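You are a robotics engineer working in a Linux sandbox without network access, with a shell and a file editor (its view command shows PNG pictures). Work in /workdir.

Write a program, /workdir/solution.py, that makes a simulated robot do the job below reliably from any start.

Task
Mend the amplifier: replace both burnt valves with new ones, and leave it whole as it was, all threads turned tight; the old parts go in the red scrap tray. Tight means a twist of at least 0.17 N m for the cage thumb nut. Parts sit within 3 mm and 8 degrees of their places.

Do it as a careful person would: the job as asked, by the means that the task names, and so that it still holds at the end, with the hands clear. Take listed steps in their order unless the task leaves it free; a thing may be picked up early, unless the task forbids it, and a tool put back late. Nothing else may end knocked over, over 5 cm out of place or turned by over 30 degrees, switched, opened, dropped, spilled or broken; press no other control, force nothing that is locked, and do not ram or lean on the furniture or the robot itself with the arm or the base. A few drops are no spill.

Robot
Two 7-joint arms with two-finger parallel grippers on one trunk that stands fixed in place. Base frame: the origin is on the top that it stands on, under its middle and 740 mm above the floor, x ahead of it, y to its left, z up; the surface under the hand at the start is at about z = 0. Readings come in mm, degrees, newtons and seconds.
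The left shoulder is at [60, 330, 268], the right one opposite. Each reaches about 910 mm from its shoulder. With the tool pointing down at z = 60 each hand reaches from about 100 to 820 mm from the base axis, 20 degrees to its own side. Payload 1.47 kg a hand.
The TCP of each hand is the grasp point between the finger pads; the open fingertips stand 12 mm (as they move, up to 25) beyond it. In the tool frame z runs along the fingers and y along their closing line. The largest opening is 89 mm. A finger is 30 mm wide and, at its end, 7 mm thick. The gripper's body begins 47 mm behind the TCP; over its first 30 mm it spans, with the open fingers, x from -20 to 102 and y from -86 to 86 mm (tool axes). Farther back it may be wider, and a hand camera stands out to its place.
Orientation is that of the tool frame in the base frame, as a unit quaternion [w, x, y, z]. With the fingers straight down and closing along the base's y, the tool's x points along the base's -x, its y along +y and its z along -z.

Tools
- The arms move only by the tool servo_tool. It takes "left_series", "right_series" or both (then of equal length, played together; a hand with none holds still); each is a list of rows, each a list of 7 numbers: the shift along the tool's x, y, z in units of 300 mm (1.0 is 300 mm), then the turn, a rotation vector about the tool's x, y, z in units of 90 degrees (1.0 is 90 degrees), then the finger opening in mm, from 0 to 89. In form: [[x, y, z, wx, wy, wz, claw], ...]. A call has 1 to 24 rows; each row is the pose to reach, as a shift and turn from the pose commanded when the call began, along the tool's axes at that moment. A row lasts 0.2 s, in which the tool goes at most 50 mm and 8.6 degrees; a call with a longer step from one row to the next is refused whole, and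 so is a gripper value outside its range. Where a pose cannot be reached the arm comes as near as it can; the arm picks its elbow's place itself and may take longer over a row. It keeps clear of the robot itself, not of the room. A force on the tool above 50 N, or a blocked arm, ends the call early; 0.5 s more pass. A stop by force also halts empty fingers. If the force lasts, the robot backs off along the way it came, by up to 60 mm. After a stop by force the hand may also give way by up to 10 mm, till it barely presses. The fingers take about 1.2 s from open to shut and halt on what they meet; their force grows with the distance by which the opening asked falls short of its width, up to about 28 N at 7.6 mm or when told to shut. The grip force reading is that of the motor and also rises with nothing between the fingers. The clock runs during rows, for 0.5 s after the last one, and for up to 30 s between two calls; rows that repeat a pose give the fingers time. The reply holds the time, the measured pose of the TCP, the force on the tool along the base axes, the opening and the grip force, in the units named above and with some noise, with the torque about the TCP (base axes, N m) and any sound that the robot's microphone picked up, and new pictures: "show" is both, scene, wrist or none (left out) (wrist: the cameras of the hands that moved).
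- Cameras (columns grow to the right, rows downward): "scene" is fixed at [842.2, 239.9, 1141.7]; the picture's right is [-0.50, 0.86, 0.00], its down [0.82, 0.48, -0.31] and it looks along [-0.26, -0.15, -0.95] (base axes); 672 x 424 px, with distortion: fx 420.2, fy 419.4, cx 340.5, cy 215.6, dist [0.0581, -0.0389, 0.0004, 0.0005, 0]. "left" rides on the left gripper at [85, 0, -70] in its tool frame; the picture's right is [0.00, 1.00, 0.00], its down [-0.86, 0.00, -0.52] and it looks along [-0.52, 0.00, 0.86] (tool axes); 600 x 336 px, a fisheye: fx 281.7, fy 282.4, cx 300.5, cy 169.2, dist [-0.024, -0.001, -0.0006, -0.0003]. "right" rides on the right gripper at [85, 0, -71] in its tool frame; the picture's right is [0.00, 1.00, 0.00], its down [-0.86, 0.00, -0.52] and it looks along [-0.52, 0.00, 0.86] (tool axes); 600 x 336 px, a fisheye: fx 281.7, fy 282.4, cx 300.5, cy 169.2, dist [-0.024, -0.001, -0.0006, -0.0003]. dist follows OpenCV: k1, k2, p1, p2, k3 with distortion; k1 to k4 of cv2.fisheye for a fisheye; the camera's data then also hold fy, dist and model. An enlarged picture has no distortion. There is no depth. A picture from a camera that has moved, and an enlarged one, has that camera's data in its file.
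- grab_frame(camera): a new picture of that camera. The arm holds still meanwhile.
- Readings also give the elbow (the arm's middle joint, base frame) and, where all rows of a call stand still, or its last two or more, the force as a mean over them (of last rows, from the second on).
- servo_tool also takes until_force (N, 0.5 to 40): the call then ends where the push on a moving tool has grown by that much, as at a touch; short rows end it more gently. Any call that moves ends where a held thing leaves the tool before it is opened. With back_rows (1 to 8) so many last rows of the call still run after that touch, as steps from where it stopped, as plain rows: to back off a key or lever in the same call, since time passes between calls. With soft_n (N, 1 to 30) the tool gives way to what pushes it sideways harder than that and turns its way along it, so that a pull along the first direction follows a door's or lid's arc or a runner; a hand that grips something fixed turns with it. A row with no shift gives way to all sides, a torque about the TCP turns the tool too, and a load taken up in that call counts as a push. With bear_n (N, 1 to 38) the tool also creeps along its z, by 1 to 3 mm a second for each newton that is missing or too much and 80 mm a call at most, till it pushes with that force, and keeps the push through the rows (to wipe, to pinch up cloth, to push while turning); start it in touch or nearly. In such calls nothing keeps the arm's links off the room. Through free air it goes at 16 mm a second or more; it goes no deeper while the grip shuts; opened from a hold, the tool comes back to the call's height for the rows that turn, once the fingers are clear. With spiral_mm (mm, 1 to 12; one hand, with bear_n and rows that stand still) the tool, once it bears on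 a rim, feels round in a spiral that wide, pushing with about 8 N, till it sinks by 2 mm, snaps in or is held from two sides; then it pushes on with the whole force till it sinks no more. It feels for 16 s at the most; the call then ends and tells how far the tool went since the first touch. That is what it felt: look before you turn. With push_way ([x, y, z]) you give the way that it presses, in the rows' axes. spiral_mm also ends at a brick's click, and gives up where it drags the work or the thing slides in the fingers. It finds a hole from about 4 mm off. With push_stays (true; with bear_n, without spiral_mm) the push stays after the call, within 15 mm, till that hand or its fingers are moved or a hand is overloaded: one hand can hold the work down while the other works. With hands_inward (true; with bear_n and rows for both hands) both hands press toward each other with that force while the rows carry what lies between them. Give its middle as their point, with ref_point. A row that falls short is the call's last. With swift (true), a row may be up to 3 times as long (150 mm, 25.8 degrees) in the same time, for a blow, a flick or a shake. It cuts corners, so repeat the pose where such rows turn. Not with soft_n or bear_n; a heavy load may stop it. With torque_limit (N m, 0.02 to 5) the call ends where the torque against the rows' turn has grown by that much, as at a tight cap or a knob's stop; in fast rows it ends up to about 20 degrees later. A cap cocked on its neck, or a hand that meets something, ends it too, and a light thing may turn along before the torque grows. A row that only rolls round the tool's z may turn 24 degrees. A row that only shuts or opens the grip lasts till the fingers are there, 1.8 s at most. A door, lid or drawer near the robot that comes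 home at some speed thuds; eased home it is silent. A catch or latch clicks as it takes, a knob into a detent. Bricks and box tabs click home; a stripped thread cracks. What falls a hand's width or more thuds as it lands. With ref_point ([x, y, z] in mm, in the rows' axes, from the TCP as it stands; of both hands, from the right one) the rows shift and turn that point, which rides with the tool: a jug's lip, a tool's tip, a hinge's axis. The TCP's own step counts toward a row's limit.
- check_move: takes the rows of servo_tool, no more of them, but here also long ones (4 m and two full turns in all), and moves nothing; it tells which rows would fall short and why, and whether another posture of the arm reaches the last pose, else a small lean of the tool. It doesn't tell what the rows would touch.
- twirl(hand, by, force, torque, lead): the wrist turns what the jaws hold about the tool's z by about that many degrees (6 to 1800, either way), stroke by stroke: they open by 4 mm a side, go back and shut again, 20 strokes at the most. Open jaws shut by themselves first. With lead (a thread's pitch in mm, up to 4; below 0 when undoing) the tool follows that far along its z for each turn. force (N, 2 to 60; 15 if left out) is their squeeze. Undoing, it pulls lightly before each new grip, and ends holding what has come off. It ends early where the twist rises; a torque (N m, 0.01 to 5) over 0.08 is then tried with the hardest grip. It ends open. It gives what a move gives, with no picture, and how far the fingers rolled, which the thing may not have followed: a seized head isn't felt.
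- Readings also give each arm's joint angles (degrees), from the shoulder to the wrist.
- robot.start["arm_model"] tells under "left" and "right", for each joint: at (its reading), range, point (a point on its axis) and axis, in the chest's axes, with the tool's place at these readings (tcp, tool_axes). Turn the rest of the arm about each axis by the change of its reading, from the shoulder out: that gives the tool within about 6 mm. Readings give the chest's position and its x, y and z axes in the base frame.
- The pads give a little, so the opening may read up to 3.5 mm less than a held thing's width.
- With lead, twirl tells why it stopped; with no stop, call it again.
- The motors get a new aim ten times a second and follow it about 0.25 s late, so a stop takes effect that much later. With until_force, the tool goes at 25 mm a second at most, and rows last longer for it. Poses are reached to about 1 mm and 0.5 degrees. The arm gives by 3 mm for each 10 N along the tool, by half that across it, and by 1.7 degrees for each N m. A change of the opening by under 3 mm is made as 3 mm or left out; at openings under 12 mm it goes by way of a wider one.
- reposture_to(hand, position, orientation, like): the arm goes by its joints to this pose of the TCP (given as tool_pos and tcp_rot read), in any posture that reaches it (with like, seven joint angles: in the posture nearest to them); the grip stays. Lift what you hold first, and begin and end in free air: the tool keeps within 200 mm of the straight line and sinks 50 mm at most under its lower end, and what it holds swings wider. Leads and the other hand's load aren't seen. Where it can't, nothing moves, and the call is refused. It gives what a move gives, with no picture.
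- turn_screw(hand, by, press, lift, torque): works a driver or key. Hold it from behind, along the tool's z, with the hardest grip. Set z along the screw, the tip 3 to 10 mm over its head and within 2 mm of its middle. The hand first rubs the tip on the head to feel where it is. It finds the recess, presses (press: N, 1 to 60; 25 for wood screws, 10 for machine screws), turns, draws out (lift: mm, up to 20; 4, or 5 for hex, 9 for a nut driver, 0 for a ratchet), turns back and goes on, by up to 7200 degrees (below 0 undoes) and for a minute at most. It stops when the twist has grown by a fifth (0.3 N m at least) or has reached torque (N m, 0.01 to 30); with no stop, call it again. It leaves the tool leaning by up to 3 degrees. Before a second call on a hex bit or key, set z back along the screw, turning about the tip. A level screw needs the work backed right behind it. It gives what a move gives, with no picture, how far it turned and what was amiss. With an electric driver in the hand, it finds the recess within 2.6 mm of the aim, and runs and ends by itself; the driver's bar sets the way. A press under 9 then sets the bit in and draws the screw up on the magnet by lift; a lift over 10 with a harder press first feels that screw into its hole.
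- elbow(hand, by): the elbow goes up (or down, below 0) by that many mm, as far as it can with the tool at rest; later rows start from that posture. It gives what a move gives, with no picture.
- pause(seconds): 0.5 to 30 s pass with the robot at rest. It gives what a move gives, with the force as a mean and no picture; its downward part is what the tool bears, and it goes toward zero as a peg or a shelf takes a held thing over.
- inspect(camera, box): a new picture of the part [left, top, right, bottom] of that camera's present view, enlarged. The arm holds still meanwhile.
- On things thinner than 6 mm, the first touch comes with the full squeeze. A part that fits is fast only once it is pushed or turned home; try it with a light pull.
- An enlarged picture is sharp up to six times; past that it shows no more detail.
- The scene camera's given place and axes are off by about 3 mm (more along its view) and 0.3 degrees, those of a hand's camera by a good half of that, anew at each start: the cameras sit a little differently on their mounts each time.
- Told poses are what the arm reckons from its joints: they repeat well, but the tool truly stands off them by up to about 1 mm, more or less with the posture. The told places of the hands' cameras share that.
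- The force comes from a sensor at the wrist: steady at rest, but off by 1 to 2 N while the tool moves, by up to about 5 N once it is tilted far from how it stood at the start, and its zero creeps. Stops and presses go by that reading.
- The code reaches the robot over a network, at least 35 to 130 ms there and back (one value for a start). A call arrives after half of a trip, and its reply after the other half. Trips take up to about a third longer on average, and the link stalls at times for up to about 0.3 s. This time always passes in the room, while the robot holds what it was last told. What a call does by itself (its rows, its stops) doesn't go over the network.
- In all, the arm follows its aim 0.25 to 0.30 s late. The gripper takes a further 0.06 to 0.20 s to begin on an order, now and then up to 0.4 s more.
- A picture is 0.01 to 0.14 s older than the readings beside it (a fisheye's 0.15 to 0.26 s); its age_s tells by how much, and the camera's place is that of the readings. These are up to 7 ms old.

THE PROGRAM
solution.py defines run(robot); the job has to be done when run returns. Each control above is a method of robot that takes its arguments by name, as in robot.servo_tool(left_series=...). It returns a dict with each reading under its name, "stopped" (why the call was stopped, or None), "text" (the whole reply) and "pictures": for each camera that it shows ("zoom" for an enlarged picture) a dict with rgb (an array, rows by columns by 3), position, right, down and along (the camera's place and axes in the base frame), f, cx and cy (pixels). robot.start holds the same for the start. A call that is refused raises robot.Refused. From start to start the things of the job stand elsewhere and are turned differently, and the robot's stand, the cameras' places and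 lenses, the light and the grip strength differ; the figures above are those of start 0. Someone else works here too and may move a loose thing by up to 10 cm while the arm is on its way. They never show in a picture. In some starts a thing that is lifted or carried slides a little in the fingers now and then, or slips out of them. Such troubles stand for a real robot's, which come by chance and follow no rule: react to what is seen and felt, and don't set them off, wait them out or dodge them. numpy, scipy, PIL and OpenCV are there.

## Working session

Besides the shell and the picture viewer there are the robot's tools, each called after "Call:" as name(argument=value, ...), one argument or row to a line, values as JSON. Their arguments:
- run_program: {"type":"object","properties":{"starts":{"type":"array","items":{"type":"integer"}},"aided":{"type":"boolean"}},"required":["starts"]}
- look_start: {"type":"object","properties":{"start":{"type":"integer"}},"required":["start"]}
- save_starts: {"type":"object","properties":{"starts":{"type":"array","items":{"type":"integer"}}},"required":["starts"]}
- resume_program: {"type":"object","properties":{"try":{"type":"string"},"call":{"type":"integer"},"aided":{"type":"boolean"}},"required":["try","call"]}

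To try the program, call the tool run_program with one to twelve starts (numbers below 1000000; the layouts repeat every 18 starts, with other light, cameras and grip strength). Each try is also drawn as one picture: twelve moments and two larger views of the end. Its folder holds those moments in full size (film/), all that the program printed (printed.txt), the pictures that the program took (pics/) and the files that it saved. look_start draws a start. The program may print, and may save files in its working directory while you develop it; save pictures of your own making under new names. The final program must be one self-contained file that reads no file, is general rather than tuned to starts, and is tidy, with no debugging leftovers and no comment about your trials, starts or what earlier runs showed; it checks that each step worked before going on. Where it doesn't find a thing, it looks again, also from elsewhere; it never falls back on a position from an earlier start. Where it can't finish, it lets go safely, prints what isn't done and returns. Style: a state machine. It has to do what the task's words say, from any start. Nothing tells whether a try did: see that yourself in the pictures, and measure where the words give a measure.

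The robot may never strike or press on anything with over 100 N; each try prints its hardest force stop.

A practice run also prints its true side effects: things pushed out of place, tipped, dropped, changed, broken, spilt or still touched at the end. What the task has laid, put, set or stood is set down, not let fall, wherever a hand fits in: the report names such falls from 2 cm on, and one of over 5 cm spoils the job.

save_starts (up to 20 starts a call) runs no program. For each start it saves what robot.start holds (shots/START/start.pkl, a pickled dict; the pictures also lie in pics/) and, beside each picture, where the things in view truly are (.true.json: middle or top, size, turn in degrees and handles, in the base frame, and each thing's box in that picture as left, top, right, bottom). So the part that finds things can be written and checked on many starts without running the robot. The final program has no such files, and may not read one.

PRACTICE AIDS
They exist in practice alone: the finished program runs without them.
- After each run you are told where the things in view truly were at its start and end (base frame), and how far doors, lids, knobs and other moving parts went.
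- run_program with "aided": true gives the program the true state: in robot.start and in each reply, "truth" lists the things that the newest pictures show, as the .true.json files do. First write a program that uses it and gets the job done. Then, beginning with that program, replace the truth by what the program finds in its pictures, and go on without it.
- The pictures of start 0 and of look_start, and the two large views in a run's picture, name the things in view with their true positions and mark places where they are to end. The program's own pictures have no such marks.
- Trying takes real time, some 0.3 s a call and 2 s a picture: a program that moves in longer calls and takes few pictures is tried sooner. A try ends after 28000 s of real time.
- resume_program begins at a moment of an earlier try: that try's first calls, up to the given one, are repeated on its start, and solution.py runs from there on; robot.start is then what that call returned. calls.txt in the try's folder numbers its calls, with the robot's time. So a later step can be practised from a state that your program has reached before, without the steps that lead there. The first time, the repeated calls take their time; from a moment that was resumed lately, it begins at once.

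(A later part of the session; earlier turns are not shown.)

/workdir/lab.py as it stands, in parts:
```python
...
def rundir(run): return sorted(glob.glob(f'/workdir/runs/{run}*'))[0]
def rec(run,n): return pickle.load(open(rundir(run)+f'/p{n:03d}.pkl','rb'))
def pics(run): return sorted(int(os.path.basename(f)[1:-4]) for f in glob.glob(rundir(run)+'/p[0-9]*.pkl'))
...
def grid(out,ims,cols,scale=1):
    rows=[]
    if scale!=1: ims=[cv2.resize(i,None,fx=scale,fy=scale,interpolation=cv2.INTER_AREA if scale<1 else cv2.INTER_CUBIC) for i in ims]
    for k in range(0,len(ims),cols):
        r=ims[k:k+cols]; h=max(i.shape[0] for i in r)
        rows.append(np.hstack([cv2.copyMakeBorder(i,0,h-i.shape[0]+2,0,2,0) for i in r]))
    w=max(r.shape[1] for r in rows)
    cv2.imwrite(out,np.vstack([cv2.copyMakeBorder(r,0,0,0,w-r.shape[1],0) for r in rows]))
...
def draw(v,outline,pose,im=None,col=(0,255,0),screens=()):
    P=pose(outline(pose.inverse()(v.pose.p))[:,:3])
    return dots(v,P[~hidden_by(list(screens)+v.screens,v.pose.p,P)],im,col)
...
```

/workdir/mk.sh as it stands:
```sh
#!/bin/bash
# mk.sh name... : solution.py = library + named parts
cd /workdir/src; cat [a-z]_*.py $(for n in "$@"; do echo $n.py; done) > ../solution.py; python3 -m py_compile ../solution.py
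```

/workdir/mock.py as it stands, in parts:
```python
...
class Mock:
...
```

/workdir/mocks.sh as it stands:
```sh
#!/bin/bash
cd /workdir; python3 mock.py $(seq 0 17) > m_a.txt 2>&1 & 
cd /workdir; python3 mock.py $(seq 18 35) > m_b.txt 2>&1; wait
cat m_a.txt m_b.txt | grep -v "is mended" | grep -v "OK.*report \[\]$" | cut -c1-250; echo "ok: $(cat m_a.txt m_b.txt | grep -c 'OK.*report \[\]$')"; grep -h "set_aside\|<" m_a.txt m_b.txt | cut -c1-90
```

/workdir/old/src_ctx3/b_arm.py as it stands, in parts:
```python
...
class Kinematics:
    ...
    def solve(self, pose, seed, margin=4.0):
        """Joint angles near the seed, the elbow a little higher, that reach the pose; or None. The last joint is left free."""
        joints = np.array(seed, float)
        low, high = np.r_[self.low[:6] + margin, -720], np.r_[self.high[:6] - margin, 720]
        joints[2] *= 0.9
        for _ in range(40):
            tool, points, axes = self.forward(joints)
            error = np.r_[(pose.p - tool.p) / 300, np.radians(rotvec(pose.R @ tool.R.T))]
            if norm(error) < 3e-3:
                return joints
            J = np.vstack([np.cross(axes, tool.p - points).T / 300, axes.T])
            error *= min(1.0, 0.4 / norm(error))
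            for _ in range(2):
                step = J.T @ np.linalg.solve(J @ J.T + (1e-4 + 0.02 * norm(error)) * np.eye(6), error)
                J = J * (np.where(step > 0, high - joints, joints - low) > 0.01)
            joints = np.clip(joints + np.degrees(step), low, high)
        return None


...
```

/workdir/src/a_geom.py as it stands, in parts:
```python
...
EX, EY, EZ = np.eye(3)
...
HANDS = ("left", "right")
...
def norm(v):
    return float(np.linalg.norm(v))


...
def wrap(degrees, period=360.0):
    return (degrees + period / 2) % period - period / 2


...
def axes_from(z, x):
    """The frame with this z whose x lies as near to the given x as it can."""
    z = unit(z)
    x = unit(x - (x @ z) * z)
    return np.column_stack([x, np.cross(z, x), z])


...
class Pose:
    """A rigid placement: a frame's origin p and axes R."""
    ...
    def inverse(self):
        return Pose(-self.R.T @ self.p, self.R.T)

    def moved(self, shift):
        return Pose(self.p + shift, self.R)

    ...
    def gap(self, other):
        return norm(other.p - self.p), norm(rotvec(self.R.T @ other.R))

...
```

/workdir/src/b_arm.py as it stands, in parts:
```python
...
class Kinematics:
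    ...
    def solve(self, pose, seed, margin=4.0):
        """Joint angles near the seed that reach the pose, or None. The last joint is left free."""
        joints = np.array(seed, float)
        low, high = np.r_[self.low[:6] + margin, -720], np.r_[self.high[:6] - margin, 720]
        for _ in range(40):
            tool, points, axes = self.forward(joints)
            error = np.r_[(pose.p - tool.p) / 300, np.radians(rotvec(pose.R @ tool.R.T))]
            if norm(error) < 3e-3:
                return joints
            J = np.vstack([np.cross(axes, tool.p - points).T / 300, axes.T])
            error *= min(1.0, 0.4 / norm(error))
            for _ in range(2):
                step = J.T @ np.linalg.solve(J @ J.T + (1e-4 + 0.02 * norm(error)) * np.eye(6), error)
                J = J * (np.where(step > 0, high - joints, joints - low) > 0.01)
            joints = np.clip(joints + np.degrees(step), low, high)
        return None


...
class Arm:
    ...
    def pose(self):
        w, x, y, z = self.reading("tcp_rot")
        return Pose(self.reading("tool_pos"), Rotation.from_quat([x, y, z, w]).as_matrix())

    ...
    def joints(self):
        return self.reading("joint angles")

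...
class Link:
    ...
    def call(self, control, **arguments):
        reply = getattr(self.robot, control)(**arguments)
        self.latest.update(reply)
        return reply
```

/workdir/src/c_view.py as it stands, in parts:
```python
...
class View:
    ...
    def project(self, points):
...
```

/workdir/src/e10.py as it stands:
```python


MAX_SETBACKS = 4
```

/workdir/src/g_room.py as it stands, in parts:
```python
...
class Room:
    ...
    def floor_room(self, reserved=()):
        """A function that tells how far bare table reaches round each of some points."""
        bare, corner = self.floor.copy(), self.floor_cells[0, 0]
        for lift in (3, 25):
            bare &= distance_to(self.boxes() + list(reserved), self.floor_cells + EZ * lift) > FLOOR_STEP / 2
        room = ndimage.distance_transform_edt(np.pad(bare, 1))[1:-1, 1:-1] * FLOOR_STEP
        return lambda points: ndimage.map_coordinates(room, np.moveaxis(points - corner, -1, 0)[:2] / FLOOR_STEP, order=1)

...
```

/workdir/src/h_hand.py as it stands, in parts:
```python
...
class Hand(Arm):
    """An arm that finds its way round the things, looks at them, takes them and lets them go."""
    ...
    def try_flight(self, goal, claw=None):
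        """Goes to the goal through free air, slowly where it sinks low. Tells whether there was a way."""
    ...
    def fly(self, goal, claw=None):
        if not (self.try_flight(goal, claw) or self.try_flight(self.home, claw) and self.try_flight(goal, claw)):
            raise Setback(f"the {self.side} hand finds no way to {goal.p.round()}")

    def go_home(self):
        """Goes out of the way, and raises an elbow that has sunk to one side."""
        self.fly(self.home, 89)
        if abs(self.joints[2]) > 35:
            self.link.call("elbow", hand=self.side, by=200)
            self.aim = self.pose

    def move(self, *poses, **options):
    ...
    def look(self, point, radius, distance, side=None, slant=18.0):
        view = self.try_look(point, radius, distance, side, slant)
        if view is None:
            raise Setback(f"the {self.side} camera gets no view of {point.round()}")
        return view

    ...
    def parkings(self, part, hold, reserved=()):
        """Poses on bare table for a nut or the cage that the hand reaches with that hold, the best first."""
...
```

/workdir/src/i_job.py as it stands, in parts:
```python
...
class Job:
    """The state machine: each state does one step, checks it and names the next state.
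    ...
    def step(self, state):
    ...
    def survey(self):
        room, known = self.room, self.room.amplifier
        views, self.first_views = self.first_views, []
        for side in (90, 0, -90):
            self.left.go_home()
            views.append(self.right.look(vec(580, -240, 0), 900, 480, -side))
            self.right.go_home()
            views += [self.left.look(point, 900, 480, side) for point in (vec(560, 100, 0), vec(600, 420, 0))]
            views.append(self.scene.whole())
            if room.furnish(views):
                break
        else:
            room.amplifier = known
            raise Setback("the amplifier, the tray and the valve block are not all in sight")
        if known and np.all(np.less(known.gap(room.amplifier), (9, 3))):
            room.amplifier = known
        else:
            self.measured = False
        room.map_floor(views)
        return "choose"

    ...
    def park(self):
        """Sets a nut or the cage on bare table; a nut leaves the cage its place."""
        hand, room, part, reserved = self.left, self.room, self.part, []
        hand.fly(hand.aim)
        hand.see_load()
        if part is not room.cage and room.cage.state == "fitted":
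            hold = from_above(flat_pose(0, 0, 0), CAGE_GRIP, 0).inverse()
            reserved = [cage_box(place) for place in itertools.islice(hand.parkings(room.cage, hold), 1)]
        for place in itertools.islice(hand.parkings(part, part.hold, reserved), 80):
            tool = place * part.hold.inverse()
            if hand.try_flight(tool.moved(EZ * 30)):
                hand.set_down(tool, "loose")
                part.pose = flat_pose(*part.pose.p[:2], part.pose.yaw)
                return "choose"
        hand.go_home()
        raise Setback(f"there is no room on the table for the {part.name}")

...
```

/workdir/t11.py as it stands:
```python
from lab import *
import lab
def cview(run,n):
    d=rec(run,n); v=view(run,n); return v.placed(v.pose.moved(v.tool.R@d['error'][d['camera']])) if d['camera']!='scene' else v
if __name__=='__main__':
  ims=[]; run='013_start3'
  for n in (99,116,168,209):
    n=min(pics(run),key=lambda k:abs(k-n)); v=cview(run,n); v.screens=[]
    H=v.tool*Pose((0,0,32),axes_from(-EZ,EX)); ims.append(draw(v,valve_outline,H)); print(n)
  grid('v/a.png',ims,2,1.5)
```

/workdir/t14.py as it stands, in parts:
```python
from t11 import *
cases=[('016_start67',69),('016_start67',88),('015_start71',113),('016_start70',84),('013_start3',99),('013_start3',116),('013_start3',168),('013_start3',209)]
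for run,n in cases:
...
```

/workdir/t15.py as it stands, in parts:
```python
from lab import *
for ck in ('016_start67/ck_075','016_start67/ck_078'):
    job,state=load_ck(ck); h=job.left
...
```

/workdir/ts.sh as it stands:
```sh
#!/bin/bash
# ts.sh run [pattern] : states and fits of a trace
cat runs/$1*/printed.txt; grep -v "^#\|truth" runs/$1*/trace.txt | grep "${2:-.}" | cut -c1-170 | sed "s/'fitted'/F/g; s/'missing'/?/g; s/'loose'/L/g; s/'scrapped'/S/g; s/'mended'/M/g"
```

```bash
cd /workdir && for r in runs/017_start0 runs/017_start53; do grep -v "fit " $r/trace.txt | cut -c1-230; done; python3 - <<'EOF'
from lab import *
for run in ('017_start0','017_start53'):
  for n in pics(run):
    s=rec(run,n)['state']
    for c in HANDS: print(n,c[0],np.round(s[c+'_tool_pos']).astype(int).tolist(),np.round(s[c+'_joint angles']).astype(int).tolist(),np.round(s[c+'_elbow']).astype(int).tolist())
EOF
```

```text
== survey (call 0) real 0s ['fitted', 'fitted', 'fitted', 'fitted', 'fitted', 'missing', 'missing']
     truth [('valve cag',[525,169,96],88,0),('new valve',[510,-165,16],-17,92),('new valve',[666,-52,15],9,92),('cage thum',[523,101,149],88,0),('cage thum',[527,237,149],88,0),('burnt val',[524,143,84],88,0),('burnt val',[526,195
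#1 t=2.9 (5r) servo l[11] [420.3,380.3,359.8] F[0.3,-0.1,-0.3] T[0.02,0.06,-0.02] op 88.8/0.1 j7 1.8
#2 t=4.9 (3r) servo r[7] [580.0,-303.7,385.8] F[-0.1,0.0,0.2] T[0.0,-0.02,0.0] op 88.8/0.1 j7 66.9
#3 t=4.9 (2r) inspe right
#4 t=7.0 (4r) servo r[7] [419.6,-380.2,359.9] F[-0.1,0.0,0.0] T[0.0,0.0,-0.01] op 88.8/0.1 j7 -30.9
#5 t=8.4 (3r) elbow r[0] [419.6,-380.3,359.8] F[0.1,-0.1,0.2] T[0.01,0.02,0.01] op 88.8/0.1 j7 -15.8 right hand out of reach, approached as far as the arm can: row 1
#6 t=10.6 (4r) servo l[8] [559.7,162.6,385.5] F[-0.2,-0.1,-0.1] T[0.0,-0.04,-0.01] op 88.8/0.1 j7 107.4
#7 t=10.6 (2r) inspe left
#8 t=13.3 (4r) servo l[10] [600.4,482.8,386.1] F[-0.2,-0.3,-0.5] T[0.05,-0.04,-0.02] op 88.8/0.1 j7 70.2
#9 t=13.3 (2r) inspe left
#10 t=13.3 (1r) grab_ scene
== measure (call 10) real 31s ['fitted', 'fitted', 'fitted', 'fitted', 'fitted', 'missing', 'missing']
     truth [('valve cag',[525,169,96],88,0),('new valve',[510,-165,16],-17,92),('new valve',[666,-52,15],9,92),('cage thum',[523,101,149],88,0),('cage thum',[527,237,149],88,0),('burnt val',[524,143,84],88,0),('burnt val',[526,195
== survey (call 0) real 0s ['fitted', 'fitted', 'fitted', 'fitted', 'fitted', 'missing', 'missing']
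     truth [('valve cag',[651,166,96],92,0),('new valve',[578,-137,15],-7,92),('new valve',[690,-87,15],-8,92),('cage thum',[653,98,149],92,0),('cage thum',[649,234,149],92,0),('burnt val',[652,140,84],92,0),('burnt val',[650,192,
#1 t=3.1 (5r) servo l[12] [420.2,380.5,360.9] F[-0.4,-0.1,-0.3] T[0.01,-0.06,-0.01] op 88.8/0.1 j7 -4.7
#2 t=6.9 (8r) servo r[16] [580.6,-303.5,385.9] F[-0.3,0.1,-0.2] T[-0.02,-0.05,0.01] op 88.8/0.1 j7 85.1
#3 t=6.9 (2r) inspe right
#4 t=9.0 (3r) servo r[7] [420.1,-380.2,359.3] F[-0.2,0.0,-0.2] T[0.0,-0.03,-0.01] op 88.8/0.0 j7 14.5
#5 t=10.5 (3r) elbow r[0] [420.2,-380.1,359.7] F[-0.1,0.0,-0.1] T[0.0,-0.01,0.0] op 88.8/0.0 j7 -2.0 right hand out of reach, approached as far as the arm can: row 1
#6 t=12.7 (4r) servo l[8] [560.3,163.2,386.2] F[0.0,0.0,0.1] T[0.0,-0.01,0.0] op 88.8/0.1 j7 110.1
#7 t=12.7 (2r) inspe left
#8 t=15.4 (5r) servo l[10] [600.1,483.9,386.2] F[0.0,-0.1,0.2] T[0.01,0.01,0.0] op 88.8/0.0 j7 73.5
#9 t=15.4 (2r) inspe left
#10 t=15.4 (1r) grab_ scene
== measure (call 10) real 36s ['fitted', 'fitted', 'fitted', 'fitted', 'fitted', 'missing', 'missing']
     truth [('valve cag',[651,166,96],92,0),('new valve',[578,-137,15],-7,92),('new valve',[690,-87,15],-8,92),('cage thum',[653,98,149],92,0),('cage thum',[649,234,149],92,0),('burnt val',[652,140,84],92,0),('burnt val',[650,192,
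3 l [420, 380, 360] [23, -24, -24, 117, -10, 86, 2] [-3, 380, 555]
3 r [580, -304, 386] [-120, -40, 86, 75, 41, 104, 67] [196, -196, 496]
7 l [560, 163, 386] [24, 12, -7, 76, 2, 92, 107] [164, 290, 544]
7 r [420, -380, 360] [-34, -24, 20, 117, 8, 86, -16] [9, -275, 556]
9 l [600, 483, 386] [-2, 21, -20, 64, 7, 96, 70] [212, 353, 523]
9 r [420, -380, 360] [-34, -24, 20, 117, 8, 86, -16] [9, -275, 556]
10 l [600, 483, 386] [-2, 21, -20, 64, 7, 96, 70] [212, 353, 523]
10 r [420, -380, 360] [-34, -24, 20, 117, 8, 86, -16] [9, -275, 556]
3 l [420, 380, 361] [3, -22, -8, 117, -3, 85, -5] [-2, 340, 559]
3 r [581, -304, 386] [44, 16, -51, 77, 12, 93, 85] [168, -282, 541]
7 l [560, 163, 386] [9, 12, 12, 76, -2, 92, 110] [169, 303, 544]
7 r [420, -380, 360] [12, -23, -16, 117, -6, 86, -2] [-3, -358, 558]
9 l [600, 484, 386] [-14, 20, -3, 64, 1, 95, 74] [207, 369, 524]
9 r [420, -380, 360] [12, -23, -16, 117, -6, 86, -2] [-3, -358, 558]
10 l [600, 484, 386] [-14, 20, -3, 64, 1, 95, 74] [207, 369, 524]
10 r [420, -380, 360] [12, -23, -16, 117, -6, 86, -2] [-3, -358, 558]
```

```bash
cd /workdir && cat > m4.py <<'EOF'
import mock, sys
from mock import *
n=int(sys.argv[1]); np.random.seed(n); mock.FLIP=1 if n<18 else -1; robot=Mock(n); mock.JOB=job=Job(robot); state='survey'
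while not(state=='park' and job.part is job.room.cage):
    state=job.step(state)
room=job.room; h=job.left; part=job.part
print(h.aim.p,h.joints.round(),[ (p.state,p.pose and p.pose.p.round()) for p in room.nuts])
c=list(itertools.islice(h.parkings(part,part.hold),80)); print(len(c),[(p.p[:2].round().tolist(),p.yaw) for p in c[:8]])
im=np.zeros(room.floor.shape+(3,),np.uint8); im[room.floor]=90
fr=room.floor_room()(room.floor_cells); im[fr>0]=160; im[fr>36]=255
cv2.imwrite('v/a.png',cv2.resize(im,None,fx=5,fy=5,interpolation=cv2.INTER_NEAREST))
oc=Hand.course; oi=Hand.is_clear
def course(self,g,s,j,b):
    r=oc(self,g,s,j,b); print(' course',s.p.round(),g.p.round(),None if r is None else r[1].round()); return r
def is_clear(self,p,s):
    r=oi(self,p,s); print(' clear',r); return r
Hand.course=course; Hand.is_clear=is_clear
if c: h.try_flight((c[0]*part.hold.inverse()).moved(EZ*30))
EOF
python3 m4.py 9 | tail -40
```

```text
[515. 125. 253.] [131. -35. -89. 105. -36.  78. -55.] [('loose', array([446., 354.,   0.])), ('loose', array([506., 402.,   0.]))]
80 [([362.0, -186.0], 135.0), ([362.0, -162.0], 165.0), ([362.0, -150.0], 180.0), ([362.0, -138.0], -165.0), ([374.0, -150.0], 180.0), ([350.0, -150.0], 180.0), ([362.0, -186.0], 150.0), ([350.0, -138.0], -165.0)]
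 course [515. 125. 253.] [ 362. -186.  115.] None
 course [515. 125. 253.] [ 362. -186.  150.] None
 course [515. 125. 253.] [ 362. -186.  200.] None
 course [515. 125. 253.] [ 362. -186.  250.] None
 course [515. 125. 253.] [515. 125. 300.] [131. -34. -87.  99. -34.  85. -57.]
 course [515. 125. 300.] [ 362. -186.  300.] None
 course [515. 125. 253.] [515. 125. 370.] [136. -31. -87.  86. -31.  95. -60.]
 course [515. 125. 370.] [ 362. -186.  370.] None
```

View /workdir/v/a.png

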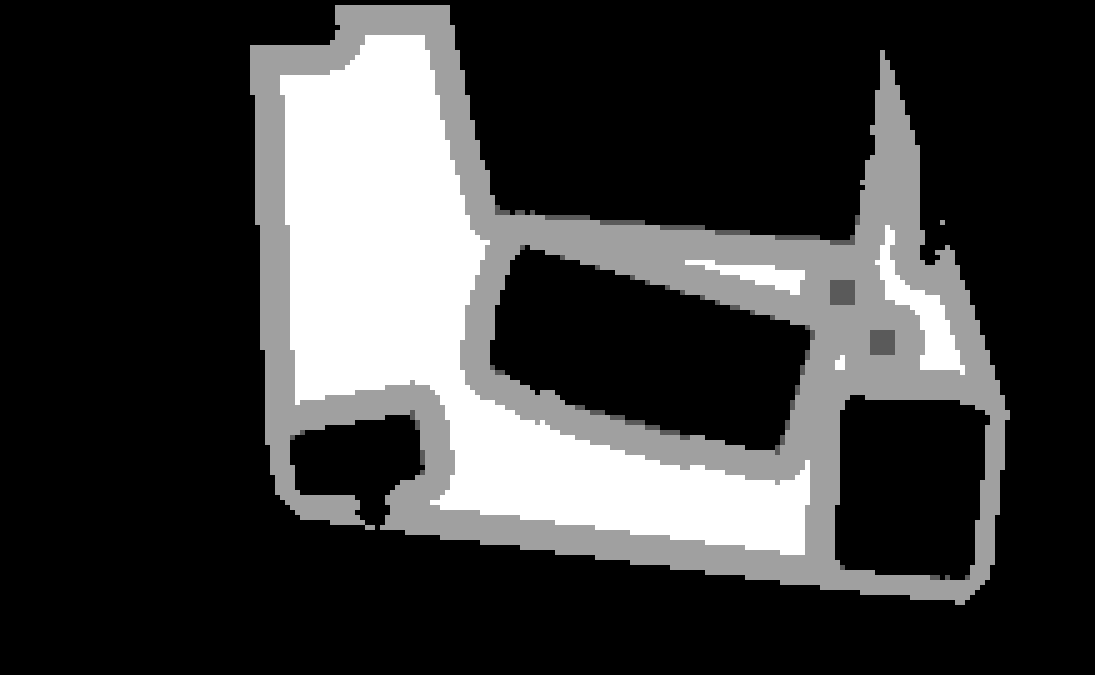

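```bash
cd /workdir && python3 - <<'EOF'
p='src/b_arm.py'; s=open(p).read()
s=s.replace('''        """Joint angles near the seed that reach the pose, or None. The last joint is left free."""''','''        """Joint angles near the seed, the elbow a little higher, that reach the pose; or None.

        The last joint is left free."""''')
s=s.replace("np.r_[self.high[:6] - margin, 720]\n","np.r_[self.high[:6] - margin, 720]\n        joints[2] -= 0.1 * wrap(joints[2], 180)\n")
open(p,'w').write(s)
p='src/h_hand.py'; s=open(p).read()
s=s.replace('''    def go_home(self):
        """Goes out of the way, and raises an elbow that has sunk to one side."""
        self.fly(self.home, 89)
        if abs(self.joints[2]) > 35:
            self.link.call("elbow", hand=self.side, by=200)
            self.aim = self.pose
''','''    def raise_elbow(self):
        """Raises the elbow if it has sunk to one side."""
        if abs(self.joints[2]) > 35:
            self.link.call("elbow", hand=self.side, by=200)
            self.aim = self.pose

    def go_home(self):
        if max(self.aim.gap(self.home)) > 3:
            self.fly(self.home, 89)
            self.raise_elbow()
''')
open(p,'w').write(s)
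p='src/i_job.py'; s=open(p).read()
s=s.replace("hand.fly(hand.aim)\n","hand.raise_elbow()\n")
s=s.replace("""            self.left.go_home()
            views.append(self.right.look(""","""            self.left.go_home()
            self.right.go_home()
            views.append(self.right.look(""")
open(p,'w').write(s)
EOF
./mocks.sh; ./mk.sh dev e10
```

```text
3 OK sim 500s calls 225 cpu 6s fetch_part[614, 174] fetch_part[386, -54] fetch_part[458, 306] report [(117, 'right', array([ 500., -206.,   93.])), (117, 'right', array([ 500., -206.,   93.]))]
ok: 35
13 OK sim 552s calls 255 cpu 8s roll_away set_aside fetch_part[410, 42] fetch_part[422, 19
16 OK sim 568s calls 263 cpu 8s roll_away roll_away set_aside fetch_part[434, 18] fetch_pa
30 OK sim 556s calls 254 cpu 8s roll_away set_aside fetch_part[338, -186] fetch_part[458, 
31 OK sim 554s calls 255 cpu 8s roll_away set_aside fetch_part[410, 42] fetch_part[422, 19
```

Call:
run_program(
  starts=[85],
)

```text
start 85: the program ran to its end; ended at 660 s after 316 calls; force stops 0; side effects: none; picture: runs/018_start85/film.png
truly, at the start (base frame, mm): amplifier chassis middle [568.0, 68.0, 77.0], turned 88.0 degrees; valve cage middle [561.0, 68.0, 96.0], turned 88.0 degrees; new valve middle [665.0, -236.0, 15.0], turned -3.0 degrees; new valve middle [604.0, -138.0, 40.0], turned -40.0 degrees; cage thumb nut middle [559.0, 0.0, 149.0], turned 88.0 degrees; cage thumb nut middle [563.0, 136.0, 149.0], turned 88.0 degrees; burnt valve middle [560.0, 42.0, 84.0], turned 88.0 degrees; burnt valve middle [562.0, 94.0, 84.0], turned 88.0 degrees; red scrap tray top [563.0, 417.0, 3.0], turned 55.0 degrees; amplifier leaflet middle [220.0, 0.0, 133.0], turned 83.0 degrees
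truly, at the end (base frame, mm): amplifier chassis middle [568.0, 68.0, 77.0], turned 88.0 degrees; valve cage middle [410.0, 43.0, 46.0], turned 90.0 degrees; new valve middle [683.0, -240.0, 15.0], turned -5.0 degrees; new valve middle [604.0, -138.0, 40.0], turned -41.0 degrees; cage thumb nut middle [447.0, 283.0, 6.0], turned 158.0 degrees; cage thumb nut middle [422.0, 198.0, 6.0], turned 98.0 degrees; burnt valve middle [530.0, 413.0, 19.0], turned -138.0 degrees; burnt valve middle [581.0, 423.0, 19.0], turned -123.0 degrees; red scrap tray top [563.0, 417.0, 3.0], turned 55.0 degrees; green band t-shirt middle [411.0, -544.0, 46.0], its own corners (two of the hem, then the upper outer ends) [[313.0, -501.0, 2.0], [345.0, -520.0, 1.0], [315.0, -584.0, 30.0], [315.0, -569.0, 4.0]], the middle of its top edge [470.0, -565.0, 79.0], 13% lying open; valve block middle [602.0, -242.0, 12.0], turned 85.0 degrees; red scrap tray middle [563.0, 417.0, 15.0], turned 55.0 degrees; amplifier leaflet middle [220.0, 0.0, 133.0], turned 83.0 degrees
fetch_lying: the new valve lies where no hand can take it
fetch_lying: the new valve lies where no hand can take it
fetch_lying: the new valve lies where no hand can take it
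fetch_lying: the new valve lies where no hand can take it
```

```bash
cd /workdir; ./ts.sh 018_start85 | grep -v "furnish\|mount_error" | cut -c1-190 | head -120
```

```text
fetch_lying: the new valve lies where no hand can take it
fetch_lying: the new valve lies where no hand can take it
fetch_lying: the new valve lies where no hand can take it
fetch_lying: the new valve lies where no hand can take it
== survey (call 0) real 0s [F, F, F, F, F, ?, ?]
== measure (call 10) real 34s [F, F, F, F, F, ?, ?]
     fit measure nut_outline sup 0.82 seen 1.00 moved [2.4, -1.2, 0.0] 0.0deg -> [564.0,136.2,142.5] yaw 88.1 z[-0.0,-0.0,1.0]
     fit measure nut_outline sup 0.80 seen 1.00 moved [2.7, -0.7, -0.0] 0.0deg -> [559.9,0.8,142.5] yaw 88.1 z[0.0,-0.0,1.0]
== undo_nut (call 18) real 55s [F, F, F, F, F, ?, ?]
     fit sight nut_outline sup 0.85 seen 1.00 moved [0.5, -0.8, -0.0] 0.0deg -> [564.5,135.7,142.5] yaw 88.2 z[-0.0,0.0,1.0]
== park (call 38) real 276s ['held', F, F, F, F, ?, ?]
     fit see_load nut_outline sup 0.90 seen 0.89 moved [-0.6, 1.0, 0.0] 1.7deg -> [563.9,136.4,171.9] yaw 145.0 z[0.019,-0.013,1.0]
== undo_nut (call 45) real 314s [L, F, F, F, F, ?, ?]
     fit sight nut_outline sup 0.87 seen 1.00 moved [0.3, -0.5, -0.0] 0.0deg -> [560.2,0.1,142.5] yaw 88.2 z[-0.0,0.0,1.0]
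== park (call 67) real 555s [L, 'held', F, F, F, ?, ?]
     fit see_load nut_outline sup 0.95 seen 0.84 moved [0.3, 0.6, -0.5] 1.1deg -> [560.4,0.9,171.3] yaw 135.7 z[0.017,-0.01,1.0]
== lift_cage (call 73) real 591s [L, L, F, F, F, ?, ?]
     fit sight cage_outline sup 0.72 seen 1.00 moved [-0.2, -0.0, 0.0] 0.2deg -> [561.8,68.5,50.0] yaw 88.4 z[0.0,0.0,1.0]
== park (call 81) real 619s [L, L, 'held', F, F, ?, ?]
     fit see_load cage_outline sup 0.91 seen 0.88 moved [0.1, -1.0, -0.0] 0.1deg -> [562.0,68.0,168.1] yaw 88.4 z[-0.0,0.001,1.0]
== pull_valve (call 88) real 647s [L, L, L, F, F, ?, ?]
     fit pull_valve <lambda> sup 0.63 seen 0.54 moved [0.9, -0.2, -0.0] 0.3deg -> [562.8,68.3,-0.0] yaw 88.0 z[0.0,-0.0,1.0]
== scrap (call 97) real 677s [L, L, L, 'held', F, ?, ?]
     fit see_load valve_outline sup 0.67 seen 0.89 moved [0.6, -0.8, -0.0] 0.7deg -> [563.5,93.9,216.6] yaw -1.9 z[-0.0,-0.008,1.0]
     fit see_tray tray_outline sup 0.77 seen 0.87 moved [-0.2, 3.1, 0.0] 0.0deg -> [564.6,413.2,-0.0] yaw 54.5 z[-0.0,-0.0,1.0]
== check_tray (call 105) real 713s [L, L, L, S, F, ?, ?]
     fit see_tray tray_outline sup 0.74 seen 1.00 moved [-0.6, 7.0, 0.0] 0.0deg -> [563.9,420.2,-0.0] yaw 54.6 z[-0.0,-0.0,1.0]
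      fit_loose_valve 1.03 [581.4,422.8,11.2] yaw 144.2 z[-0.81,0.577,-0.101]
== pull_valve (call 107) real 720s [L, L, L, S, F, ?, ?]
     fit pull_valve <lambda> sup 0.70 seen 0.54 moved [0.8, -0.9, 0.0] 0.6deg -> [562.7,67.6,0.0] yaw 88.8 z[-0.0,0.0,1.0]
== scrap (call 117) real 753s [L, L, L, S, 'held', ?, ?]
     fit see_load valve_outline sup 0.69 seen 0.91 moved [0.3, 0.6, -1.4] 1.3deg -> [561.2,42.4,214.5] yaw -1.8 z[0.008,0.023,1.0]
     fit see_tray tray_outline sup 0.87 seen 0.89 moved [-0.0, 0.1, 0.0] 0.0deg -> [563.9,420.3,-0.0] yaw 54.6 z[-0.0,-0.0,1.0]
== check_tray (call 125) real 790s [L, L, L, S, S, ?, ?]
     fit see_tray tray_outline sup 0.79 seen 1.00 moved [0.0, 0.6, -0.0] 0.0deg -> [564.0,420.9,-0.0] yaw 54.6 z[0.0,-0.0,1.0]
      fit_loose_valve 0.87 [531.3,414.1,19.1] yaw 128.4 z[-0.642,0.763,-0.075]
      fit_loose_valve 0.94 [581.5,423.8,17.2] yaw 144.1 z[-0.814,0.578,-0.06]
== search_seats (call 127) real 797s [L, L, L, S, S, ?, ?]
== search_block (call 127) real 797s [L, L, L, S, S, ?, ?]
     fit search_block block_outline sup 1.00 seen 1.00 moved [-2.3, -1.5, -0.0] 0.1deg -> [599.3,-242.3,0.0] yaw 85.1 z[0.0,-0.0,1.0]
     fit search_block block_outline sup 0.99 seen 1.00 moved [1.2, 0.7, 0.0] 0.1deg -> [600.5,-241.6,0.0] yaw 85.2 z[-0.0,-0.0,1.0]
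     fit search_block valve_outline sup 0.12 seen 1.00 moved [-1.1, 1.2, 0.0] 2.3deg -> [602.5,-203.6,54.0] yaw 85.2 z[0.04,0.008,0.999]
     fit search_block valve_outline sup 0.07 seen 1.00 moved [-1.5, -0.3, -0.0] 0.1deg -> [595.9,-278.8,54.0] yaw 85.2 z[0.001,-0.0,1.0]
      likely valve [[664, -258, 0], [608, -150, 0], [480, -486, 0], [508, -498, 0], [856, -386, 0], [632, -26, 50], [404, -450, 0], [636, -42, 0]]
      fit_loose_valve 0.80 [663.0,-235.6,15.6] yaw 87.2 z[0.108,0.993,-0.052]
      looks_burnt False
      fit_loose_valve 0.75 [602.9,-137.6,40.1] yaw -90.0 z[0.055,0.578,0.814]
      fit_loose_valve 0.73 [603.0,-137.2,40.8] yaw -90.1 z[0.054,0.568,0.821]
      looks_burnt False
== fetch_lying (call 144) real 853s [L, L, L, S, S, L, L]
== roll_away (call 144) real 853s [L, L, L, S, S, L, L]
     fit sight valve_outline sup 0.61 seen 1.00 moved [0.4, -0.6, 0.0] 0.8deg -> [663.4,-236.2,15.3] yaw 83.8 z[0.094,0.995,-0.035]
== find_again (call 154) real 886s [L, L, L, S, S, L, L]
      fit_loose_valve 0.61 [681.7,-239.0,15.3] yaw 87.5 z[0.083,0.995,-0.054]
      looks_burnt True
== search_seats (call 158) real 901s [L, L, L, S, S, ?, L]
== search_block (call 158) real 901s [L, L, L, S, S, ?, L]
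     fit search_block block_outline sup 1.00 seen 1.00 moved [-0.6, 0.1, -0.0] 0.0deg -> [599.9,-241.5,0.0] yaw 85.2 z[0.0,-0.0,1.0]
     fit search_block block_outline sup 0.99 seen 1.00 moved [0.7, 0.1, -0.0] 0.0deg -> [600.6,-241.5,0.0] yaw 85.2 z[0.0,0.0,1.0]
     fit search_block valve_outline sup 0.12 seen 1.00 moved [0.7, -1.1, -0.0] 0.5deg -> [604.4,-205.7,54.0] yaw 85.2 z[-0.004,-0.008,1.0]
     fit search_block valve_outline sup 0.06 seen 1.00 moved [-0.1, 1.8, -0.0] 0.2deg -> [597.3,-276.6,54.0] yaw 85.2 z[-0.003,0.001,1.0]
      likely valve [[673, -257, 0], [605, -109, 50], [477, -481, 0], [509, -497, 0], [617, -113, 0], [493, -81, 50], [829, -397, 0], [401, -441, 0]]
      fit_loose_valve 0.65 [681.9,-239.0,14.8] yaw 88.2 z[0.09,0.995,-0.042]
      fit_loose_valve 0.66 [681.9,-238.9,14.8] yaw 88.5 z[0.09,0.995,-0.042]
      looks_burnt True
      fit_loose_valve 0.11 [516.4,-536.3,39.6] yaw 60.1 z[-0.219,-0.485,0.846]
      fit_loose_valve 0.01 [477.7,-473.3,39.5] yaw -30.0 z[-0.523,0.313,0.793]
      fit_loose_valve 0.31 [525.8,-538.7,38.7] yaw -105.0 z[0.128,0.528,0.84]
      fit_loose_valve 0.12 [508.3,-510.7,41.4] yaw 90.0 z[0.03,-0.588,0.808]
      fit_loose_valve 0.76 [603.2,-137.6,40.3] yaw -90.0 z[0.05,0.586,0.809]
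      fit_loose_valve 0.55 [603.5,-117.9,23.2] yaw 90.2 z[-0.036,-0.964,0.262]
      fit_loose_valve 0.48 [527.4,-68.4,76.5] yaw 89.9 z[-0.047,-0.92,0.388]
      fit_loose_valve 0.40 [521.5,-86.3,85.9] yaw 149.9 z[0.435,-0.278,0.857]
      fit_loose_valve 0.06 [791.8,-387.1,12.9] yaw 94.9 z[-0.012,1.0,-0.018]
      fit_loose_valve -0.01 [821.2,-380.4,16.6] yaw 175.8 z[-0.996,-0.008,-0.087]
== search_table (call 189) real 1044s [L, L, L, S, S, ?, L]
      likely valve [[640, -16, 0], [668, -256, 0], [492, -64, 50], [476, -92, 0], [524, -56, 110], [612, -124, 0], [640, 16, 0], [472, -60, 0]]
      fit_loose_valve 0.48 [638.7,-33.9,23.4] yaw 101.0 z[0.071,-0.953,0.295]
      fit_loose_valve 0.67 [681.7,-239.0,14.9] yaw 88.2 z[0.087,0.995,-0.045]
      fit_loose_valve 0.66 [681.7,-239.0,14.9] yaw 88.1 z[0.088,0.995,-0.046]
      looks_burnt True
      fit_loose_valve 0.55 [530.6,-66.7,75.5] yaw 23.8 z[-0.725,-0.372,0.58]
      fit_loose_valve 0.35 [509.2,-61.9,91.4] yaw -90.0 z[-0.006,0.596,0.803]
      looks_burnt False
== fetch_lying (call 205) real 1116s [L, L, L, S, S, L, L]
!! SETBACK fetch_lying
== recover (call 205) real 1125s [L, L, L, S, S, L, L]
== survey (call 207) real 1148s [L, L, L, S, S, ?, L]
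== search_seats (call 216) real 1174s [L, L, L, S, S, ?, L]
== search_near (call 216) real 1174s [L, L, L, S, S, ?, L]
      likely valve [[671, -255, 0], [459, 25, 3], [423, -39, 3], [643, -11, 0], [463, 57, 3], [643, 21, 0], [367, -19, 3], [619, 125, 50]]
      fit_loose_valve 0.77 [681.5,-238.8,14.3] yaw 87.6 z[0.08,0.995,-0.054]
      fit_loose_valve 0.76 [681.5,-238.8,14.3] yaw 87.5 z[0.08,0.995,-0.055]
      looks_burnt True
      fit_loose_valve 0.33 [453.1,30.9,40.4] yaw 60.0 z[-0.302,-0.513,0.804]
      fit_loose_valve 0.44 [450.8,31.6,42.9] yaw -105.0 z[0.129,0.587,0.799]
      fit_loose_valve 0.64 [631.4,-35.7,33.1] yaw 60.0 z[-0.397,-0.669,0.628]
      looks_burnt False
== fetch_lying (call 236) real 1266s [L, L, L, S, S, L, L]
!! SETBACK fetch_lying
== recover (call 236) real 1279s [L, L, L, S, S, L, L]
== survey (call 238) real 1308s [L, L, L, S, S, ?, L]
== search_seats (call 248) real 1339s [L, L, L, S, S, ?, L]
== search_near (call 248) real 1339s [L, L, L, S, S, ?, L]
      likely valve [[551, 184, 110], [619, -156, 0], [639, -12, 0], [491, -76, 50], [623, 128, 50], [475, 40, 0], [475, -100, 0], [643, 28, 0]]
      fit_loose_valve 0.38 [565.4,196.9,149.1] yaw -75.0 z[-0.139,0.512,0.848]
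      fit_loose_valve 0.55 [638.5,-30.1,18.6] yaw -65.4 z[0.074,-0.997,-0.005]
      fit_loose_valve 0.50 [626.2,6.4,39.6] yaw -74.9 z[-0.1,0.592,0.8]
      looks_burnt False
== measure (call 265) real 1409s [L, L, L, S, S, L, L]
     fit measure stud_outline sup 0.94 seen 1.00 moved [0.3, -0.1, -0.0] 0.0deg -> [564.3,136.4,142.5] yaw 88.2 z[-0.0,0.0,1.0]
     fit measure stud_outline sup 0.89 seen 1.00 moved [0.2, -0.3, -0.0] 0.0deg -> [560.1,0.2,142.5] yaw 88.2 z[0.0,0.0,1.0]
== fetch_lying (call 271) real 1437s [L, L, L, S, S, L, L]
!! SETBACK fetch_lying
== recover (call 271) real 1440s [L, L, L, S, S, L, L]
== survey (call 273) real 1449s [L, L, L, S, S, ?, L]
== search_seats (call 282) real 1479s [L, L, L, S, S, ?, L]
== search_near (call 282) real 1479s [L, L, L, S, S, ?, L]
      likely valve [[542, 186, 110], [626, 114, 50], [670, -250, 0], [638, -10, 0], [638, 22, 0], [642, 54, 0], [642, 86, 0], [610, -122, 0]]
      fit_loose_valve 0.48 [544.3,215.6,122.6] yaw 139.6 z[0.009,1.0,-0.002]
```

```bash
cd /workdir; cat > t17.py <<'EOF'
from t11 import *
import re
def dataset(runs):
    out=[]
    for run in runs:
        last=[]; fresh=False; ck=None
        for l in open(rundir(run)+'/trace.txt'):
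            m=re.match(r'== (\w+) \(call (\d+)',l)
            if m: ck=f'{run}/ck_{int(m[2]):03d}_{m[1]}'; st=m[1]
            m=re.match(r'#(\d+) .* inspe',l)
            if m: last=(last if fresh else [])+[int(m[1])]; fresh=True
            m=re.match(r'\s+fit_loose_valve (\S+) \[(.*?)\] yaw \S+ z\[(.*?)\]',l)
            if m:
                fresh=False; p=np.array(eval(m[2])); z=np.array(eval(m[3]))
                ns=last[-1:] if st=='check_tray' else last[-2:]
                if out and out[-1]['ns']==ns and norm(out[-1]['pose'].p-p)<3: continue
                out.append(dict(run=run,ns=ns,ck=ck,merit=float(m[1]),pose=Pose(p,axes_from(z,EZ)),st=st))
    return out
if __name__=='__main__':
    D=dataset(['015_start71','016_start70','016_start67','018_start85']); ims=[]
    for k,d in enumerate(D):
        print(k,d['run'],d['ns'],d['merit'],d['pose'].p,d['pose'].R[:,2].round(2))
        if d['run']=='018_start85' and d['merit']>.47:
            v=cview(d['run'],d['ns'][0]); im=draw(v,valve_outline,d['pose']); u=v.project(d['pose'].p).astype(int)
            im=cv2.copyMakeBorder(im,200,200,200,200,0)[u[1]+20:u[1]+380,u[0]+20:u[0]+380].copy(); cv2.putText(im,f"{k} {d['merit']}",(3,20),0,.7,(0,255,255),2); ims.append(im)
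    grid('v/a.png',ims,6,0.75)
EOF
python3 t17.py | tail -75
```

```text
0 015_start71 [20, 22] 0.95 [ 577.8 -135.    13.1] [ 0.05 -1.   -0.06]
1 015_start71 [24, 26] 0.76 [689.2 -84.9  13.3] [ 0.05 -1.   -0.06]
2 015_start71 [38, 40] 0.91 [ 561.9 -135.6   14.4] [ 0.05 -1.   -0.06]
3 015_start71 [69, 71] 1.0 [ 576.9 -130.    13.2] [ 0.01 -1.   -0.05]
4 015_start71 [81, 83] 1.03 [ 561.7 -129.9   14.5] [ 0.02 -1.   -0.07]
5 015_start71 [134, 136] 0.78 [700.5 -84.1  13.8] [ 0.05 -1.   -0.06]
6 016_start70 [20, 22] 0.85 [ 633.2 -165.6   17.2] [-0.13  0.99 -0.05]
7 016_start70 [24, 26] 0.76 [ 570.8 -323.9   16.8] [ 1.    0.02 -0.05]
8 016_start70 [38, 40] 0.92 [ 641.4 -163.2   15.7] [-0.11  0.99 -0.04]
9 016_start70 [52, 54] 0.94 [ 650.1 -159.8   17.5] [-0.11  0.99 -0.05]
10 016_start70 [104, 106] 0.82 [ 571.1 -340.4   14.2] [ 1.    0.03 -0.  ]
11 016_start67 [20, 22] 0.73 [ 665.  -236.    16.3] [ 0.09  0.99 -0.07]
12 016_start67 [24, 26] 0.74 [ 605.6 -137.4   41.1] [0.05 0.58 0.82]
13 016_start67 [38, 40] 0.9 [ 672.2 -236.7   16. ] [ 0.11  0.99 -0.04]
14 018_start85 [107] 1.03 [581.4 422.8  11.2] [-0.81  0.58 -0.1 ]
15 018_start85 [127] 0.87 [531.3 414.1  19.1] [-0.64  0.76 -0.08]
16 018_start85 [127] 0.94 [581.5 423.8  17.2] [-0.81  0.58 -0.06]
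17 018_start85 [138, 140] 0.8 [ 663.  -235.6   15.6] [ 0.11  0.99 -0.05]
18 018_start85 [142, 144] 0.75 [ 602.9 -137.6   40.1] [0.06 0.58 0.81]
19 018_start85 [156, 158] 0.61 [ 681.7 -239.    15.3] [ 0.08  1.   -0.05]
20 018_start85 [166, 168] 0.65 [ 681.9 -239.    14.8] [ 0.09  1.   -0.04]
21 018_start85 [170, 172] 0.11 [ 516.4 -536.3   39.6] [-0.22 -0.49  0.85]
22 018_start85 [170, 172] 0.01 [ 477.7 -473.3   39.5] [-0.52  0.31  0.79]
23 018_start85 [174, 177] 0.31 [ 525.8 -538.7   38.7] [0.13 0.53 0.84]
24 018_start85 [174, 177] 0.12 [ 508.3 -510.7   41.4] [ 0.03 -0.59  0.81]
25 018_start85 [179, 181] 0.76 [ 603.2 -137.6   40.3] [0.05 0.59 0.81]
26 018_start85 [179, 181] 0.55 [ 603.5 -117.9   23.2] [-0.04 -0.96  0.26]
27 018_start85 [183, 185] 0.48 [527.4 -68.4  76.5] [-0.05 -0.92  0.39]
28 018_start85 [183, 185] 0.4 [521.5 -86.3  85.9] [ 0.43 -0.28  0.86]
29 018_start85 [187, 189] 0.06 [ 791.8 -387.1   12.9] [-0.01  1.   -0.02]
30 018_start85 [187, 189] -0.01 [ 821.2 -380.4   16.6] [-1.   -0.01 -0.09]
31 018_start85 [195, 197] 0.48 [638.7 -33.9  23.4] [ 0.07 -0.95  0.29]
32 018_start85 [199, 201] 0.67 [ 681.7 -239.    14.9] [ 0.09  1.   -0.05]
33 018_start85 [203, 205] 0.55 [530.6 -66.7  75.5] [-0.72 -0.37  0.58]
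34 018_start85 [203, 205] 0.35 [509.2 -61.9  91.4] [-0.01  0.6   0.8 ]
35 018_start85 [223, 225] 0.77 [ 681.5 -238.8   14.3] [ 0.08  1.   -0.05]
36 018_start85 [229, 231] 0.33 [453.1  30.9  40.4] [-0.3  -0.51  0.8 ]
37 018_start85 [229, 231] 0.44 [450.8  31.6  42.9] [0.13 0.59 0.8 ]
38 018_start85 [234, 236] 0.64 [631.4 -35.7  33.1] [-0.4  -0.67  0.63]
39 018_start85 [257, 259] 0.38 [565.4 196.9 149.1] [-0.14  0.51  0.85]
40 018_start85 [263, 265] 0.55 [638.5 -30.1  18.6] [ 0.07 -1.   -0.01]
41 018_start85 [263, 265] 0.5 [626.2   6.4  39.6] [-0.1   0.59  0.8 ]
42 018_start85 [290, 292] 0.48 [544.3 215.6 122.6] [ 0.01  1.   -0.  ]
43 018_start85 [290, 292] 0.44 [570.2 198.3 127. ] [ 1.   -0.02  0.04]
44 018_start85 [294, 296] 0.77 [628.1  91.4  65.1] [-0.03 -1.    0.05]
45 018_start85 [300, 302] 0.67 [ 681.9 -238.9   14.9] [ 0.09  0.99 -0.05]
46 018_start85 [304, 306] 0.49 [631.6   8.   39.4] [-0.12  0.62  0.77]
47 018_start85 [310, 312] 0.48 [631.4  74.4  25.1] [0.2  0.86 0.47]
48 018_start85 [310, 312] 0.6 [621.9  44.2  37.3] [0.09 0.62 0.78]
49 018_start85 [314, 316] 0.57 [641.1  79.7  30.2] [-0.54 -0.58  0.61]
50 018_start85 [314, 316] 0.56 [622.7  57.7  39.5] [ 0.05 -0.58  0.81]
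```

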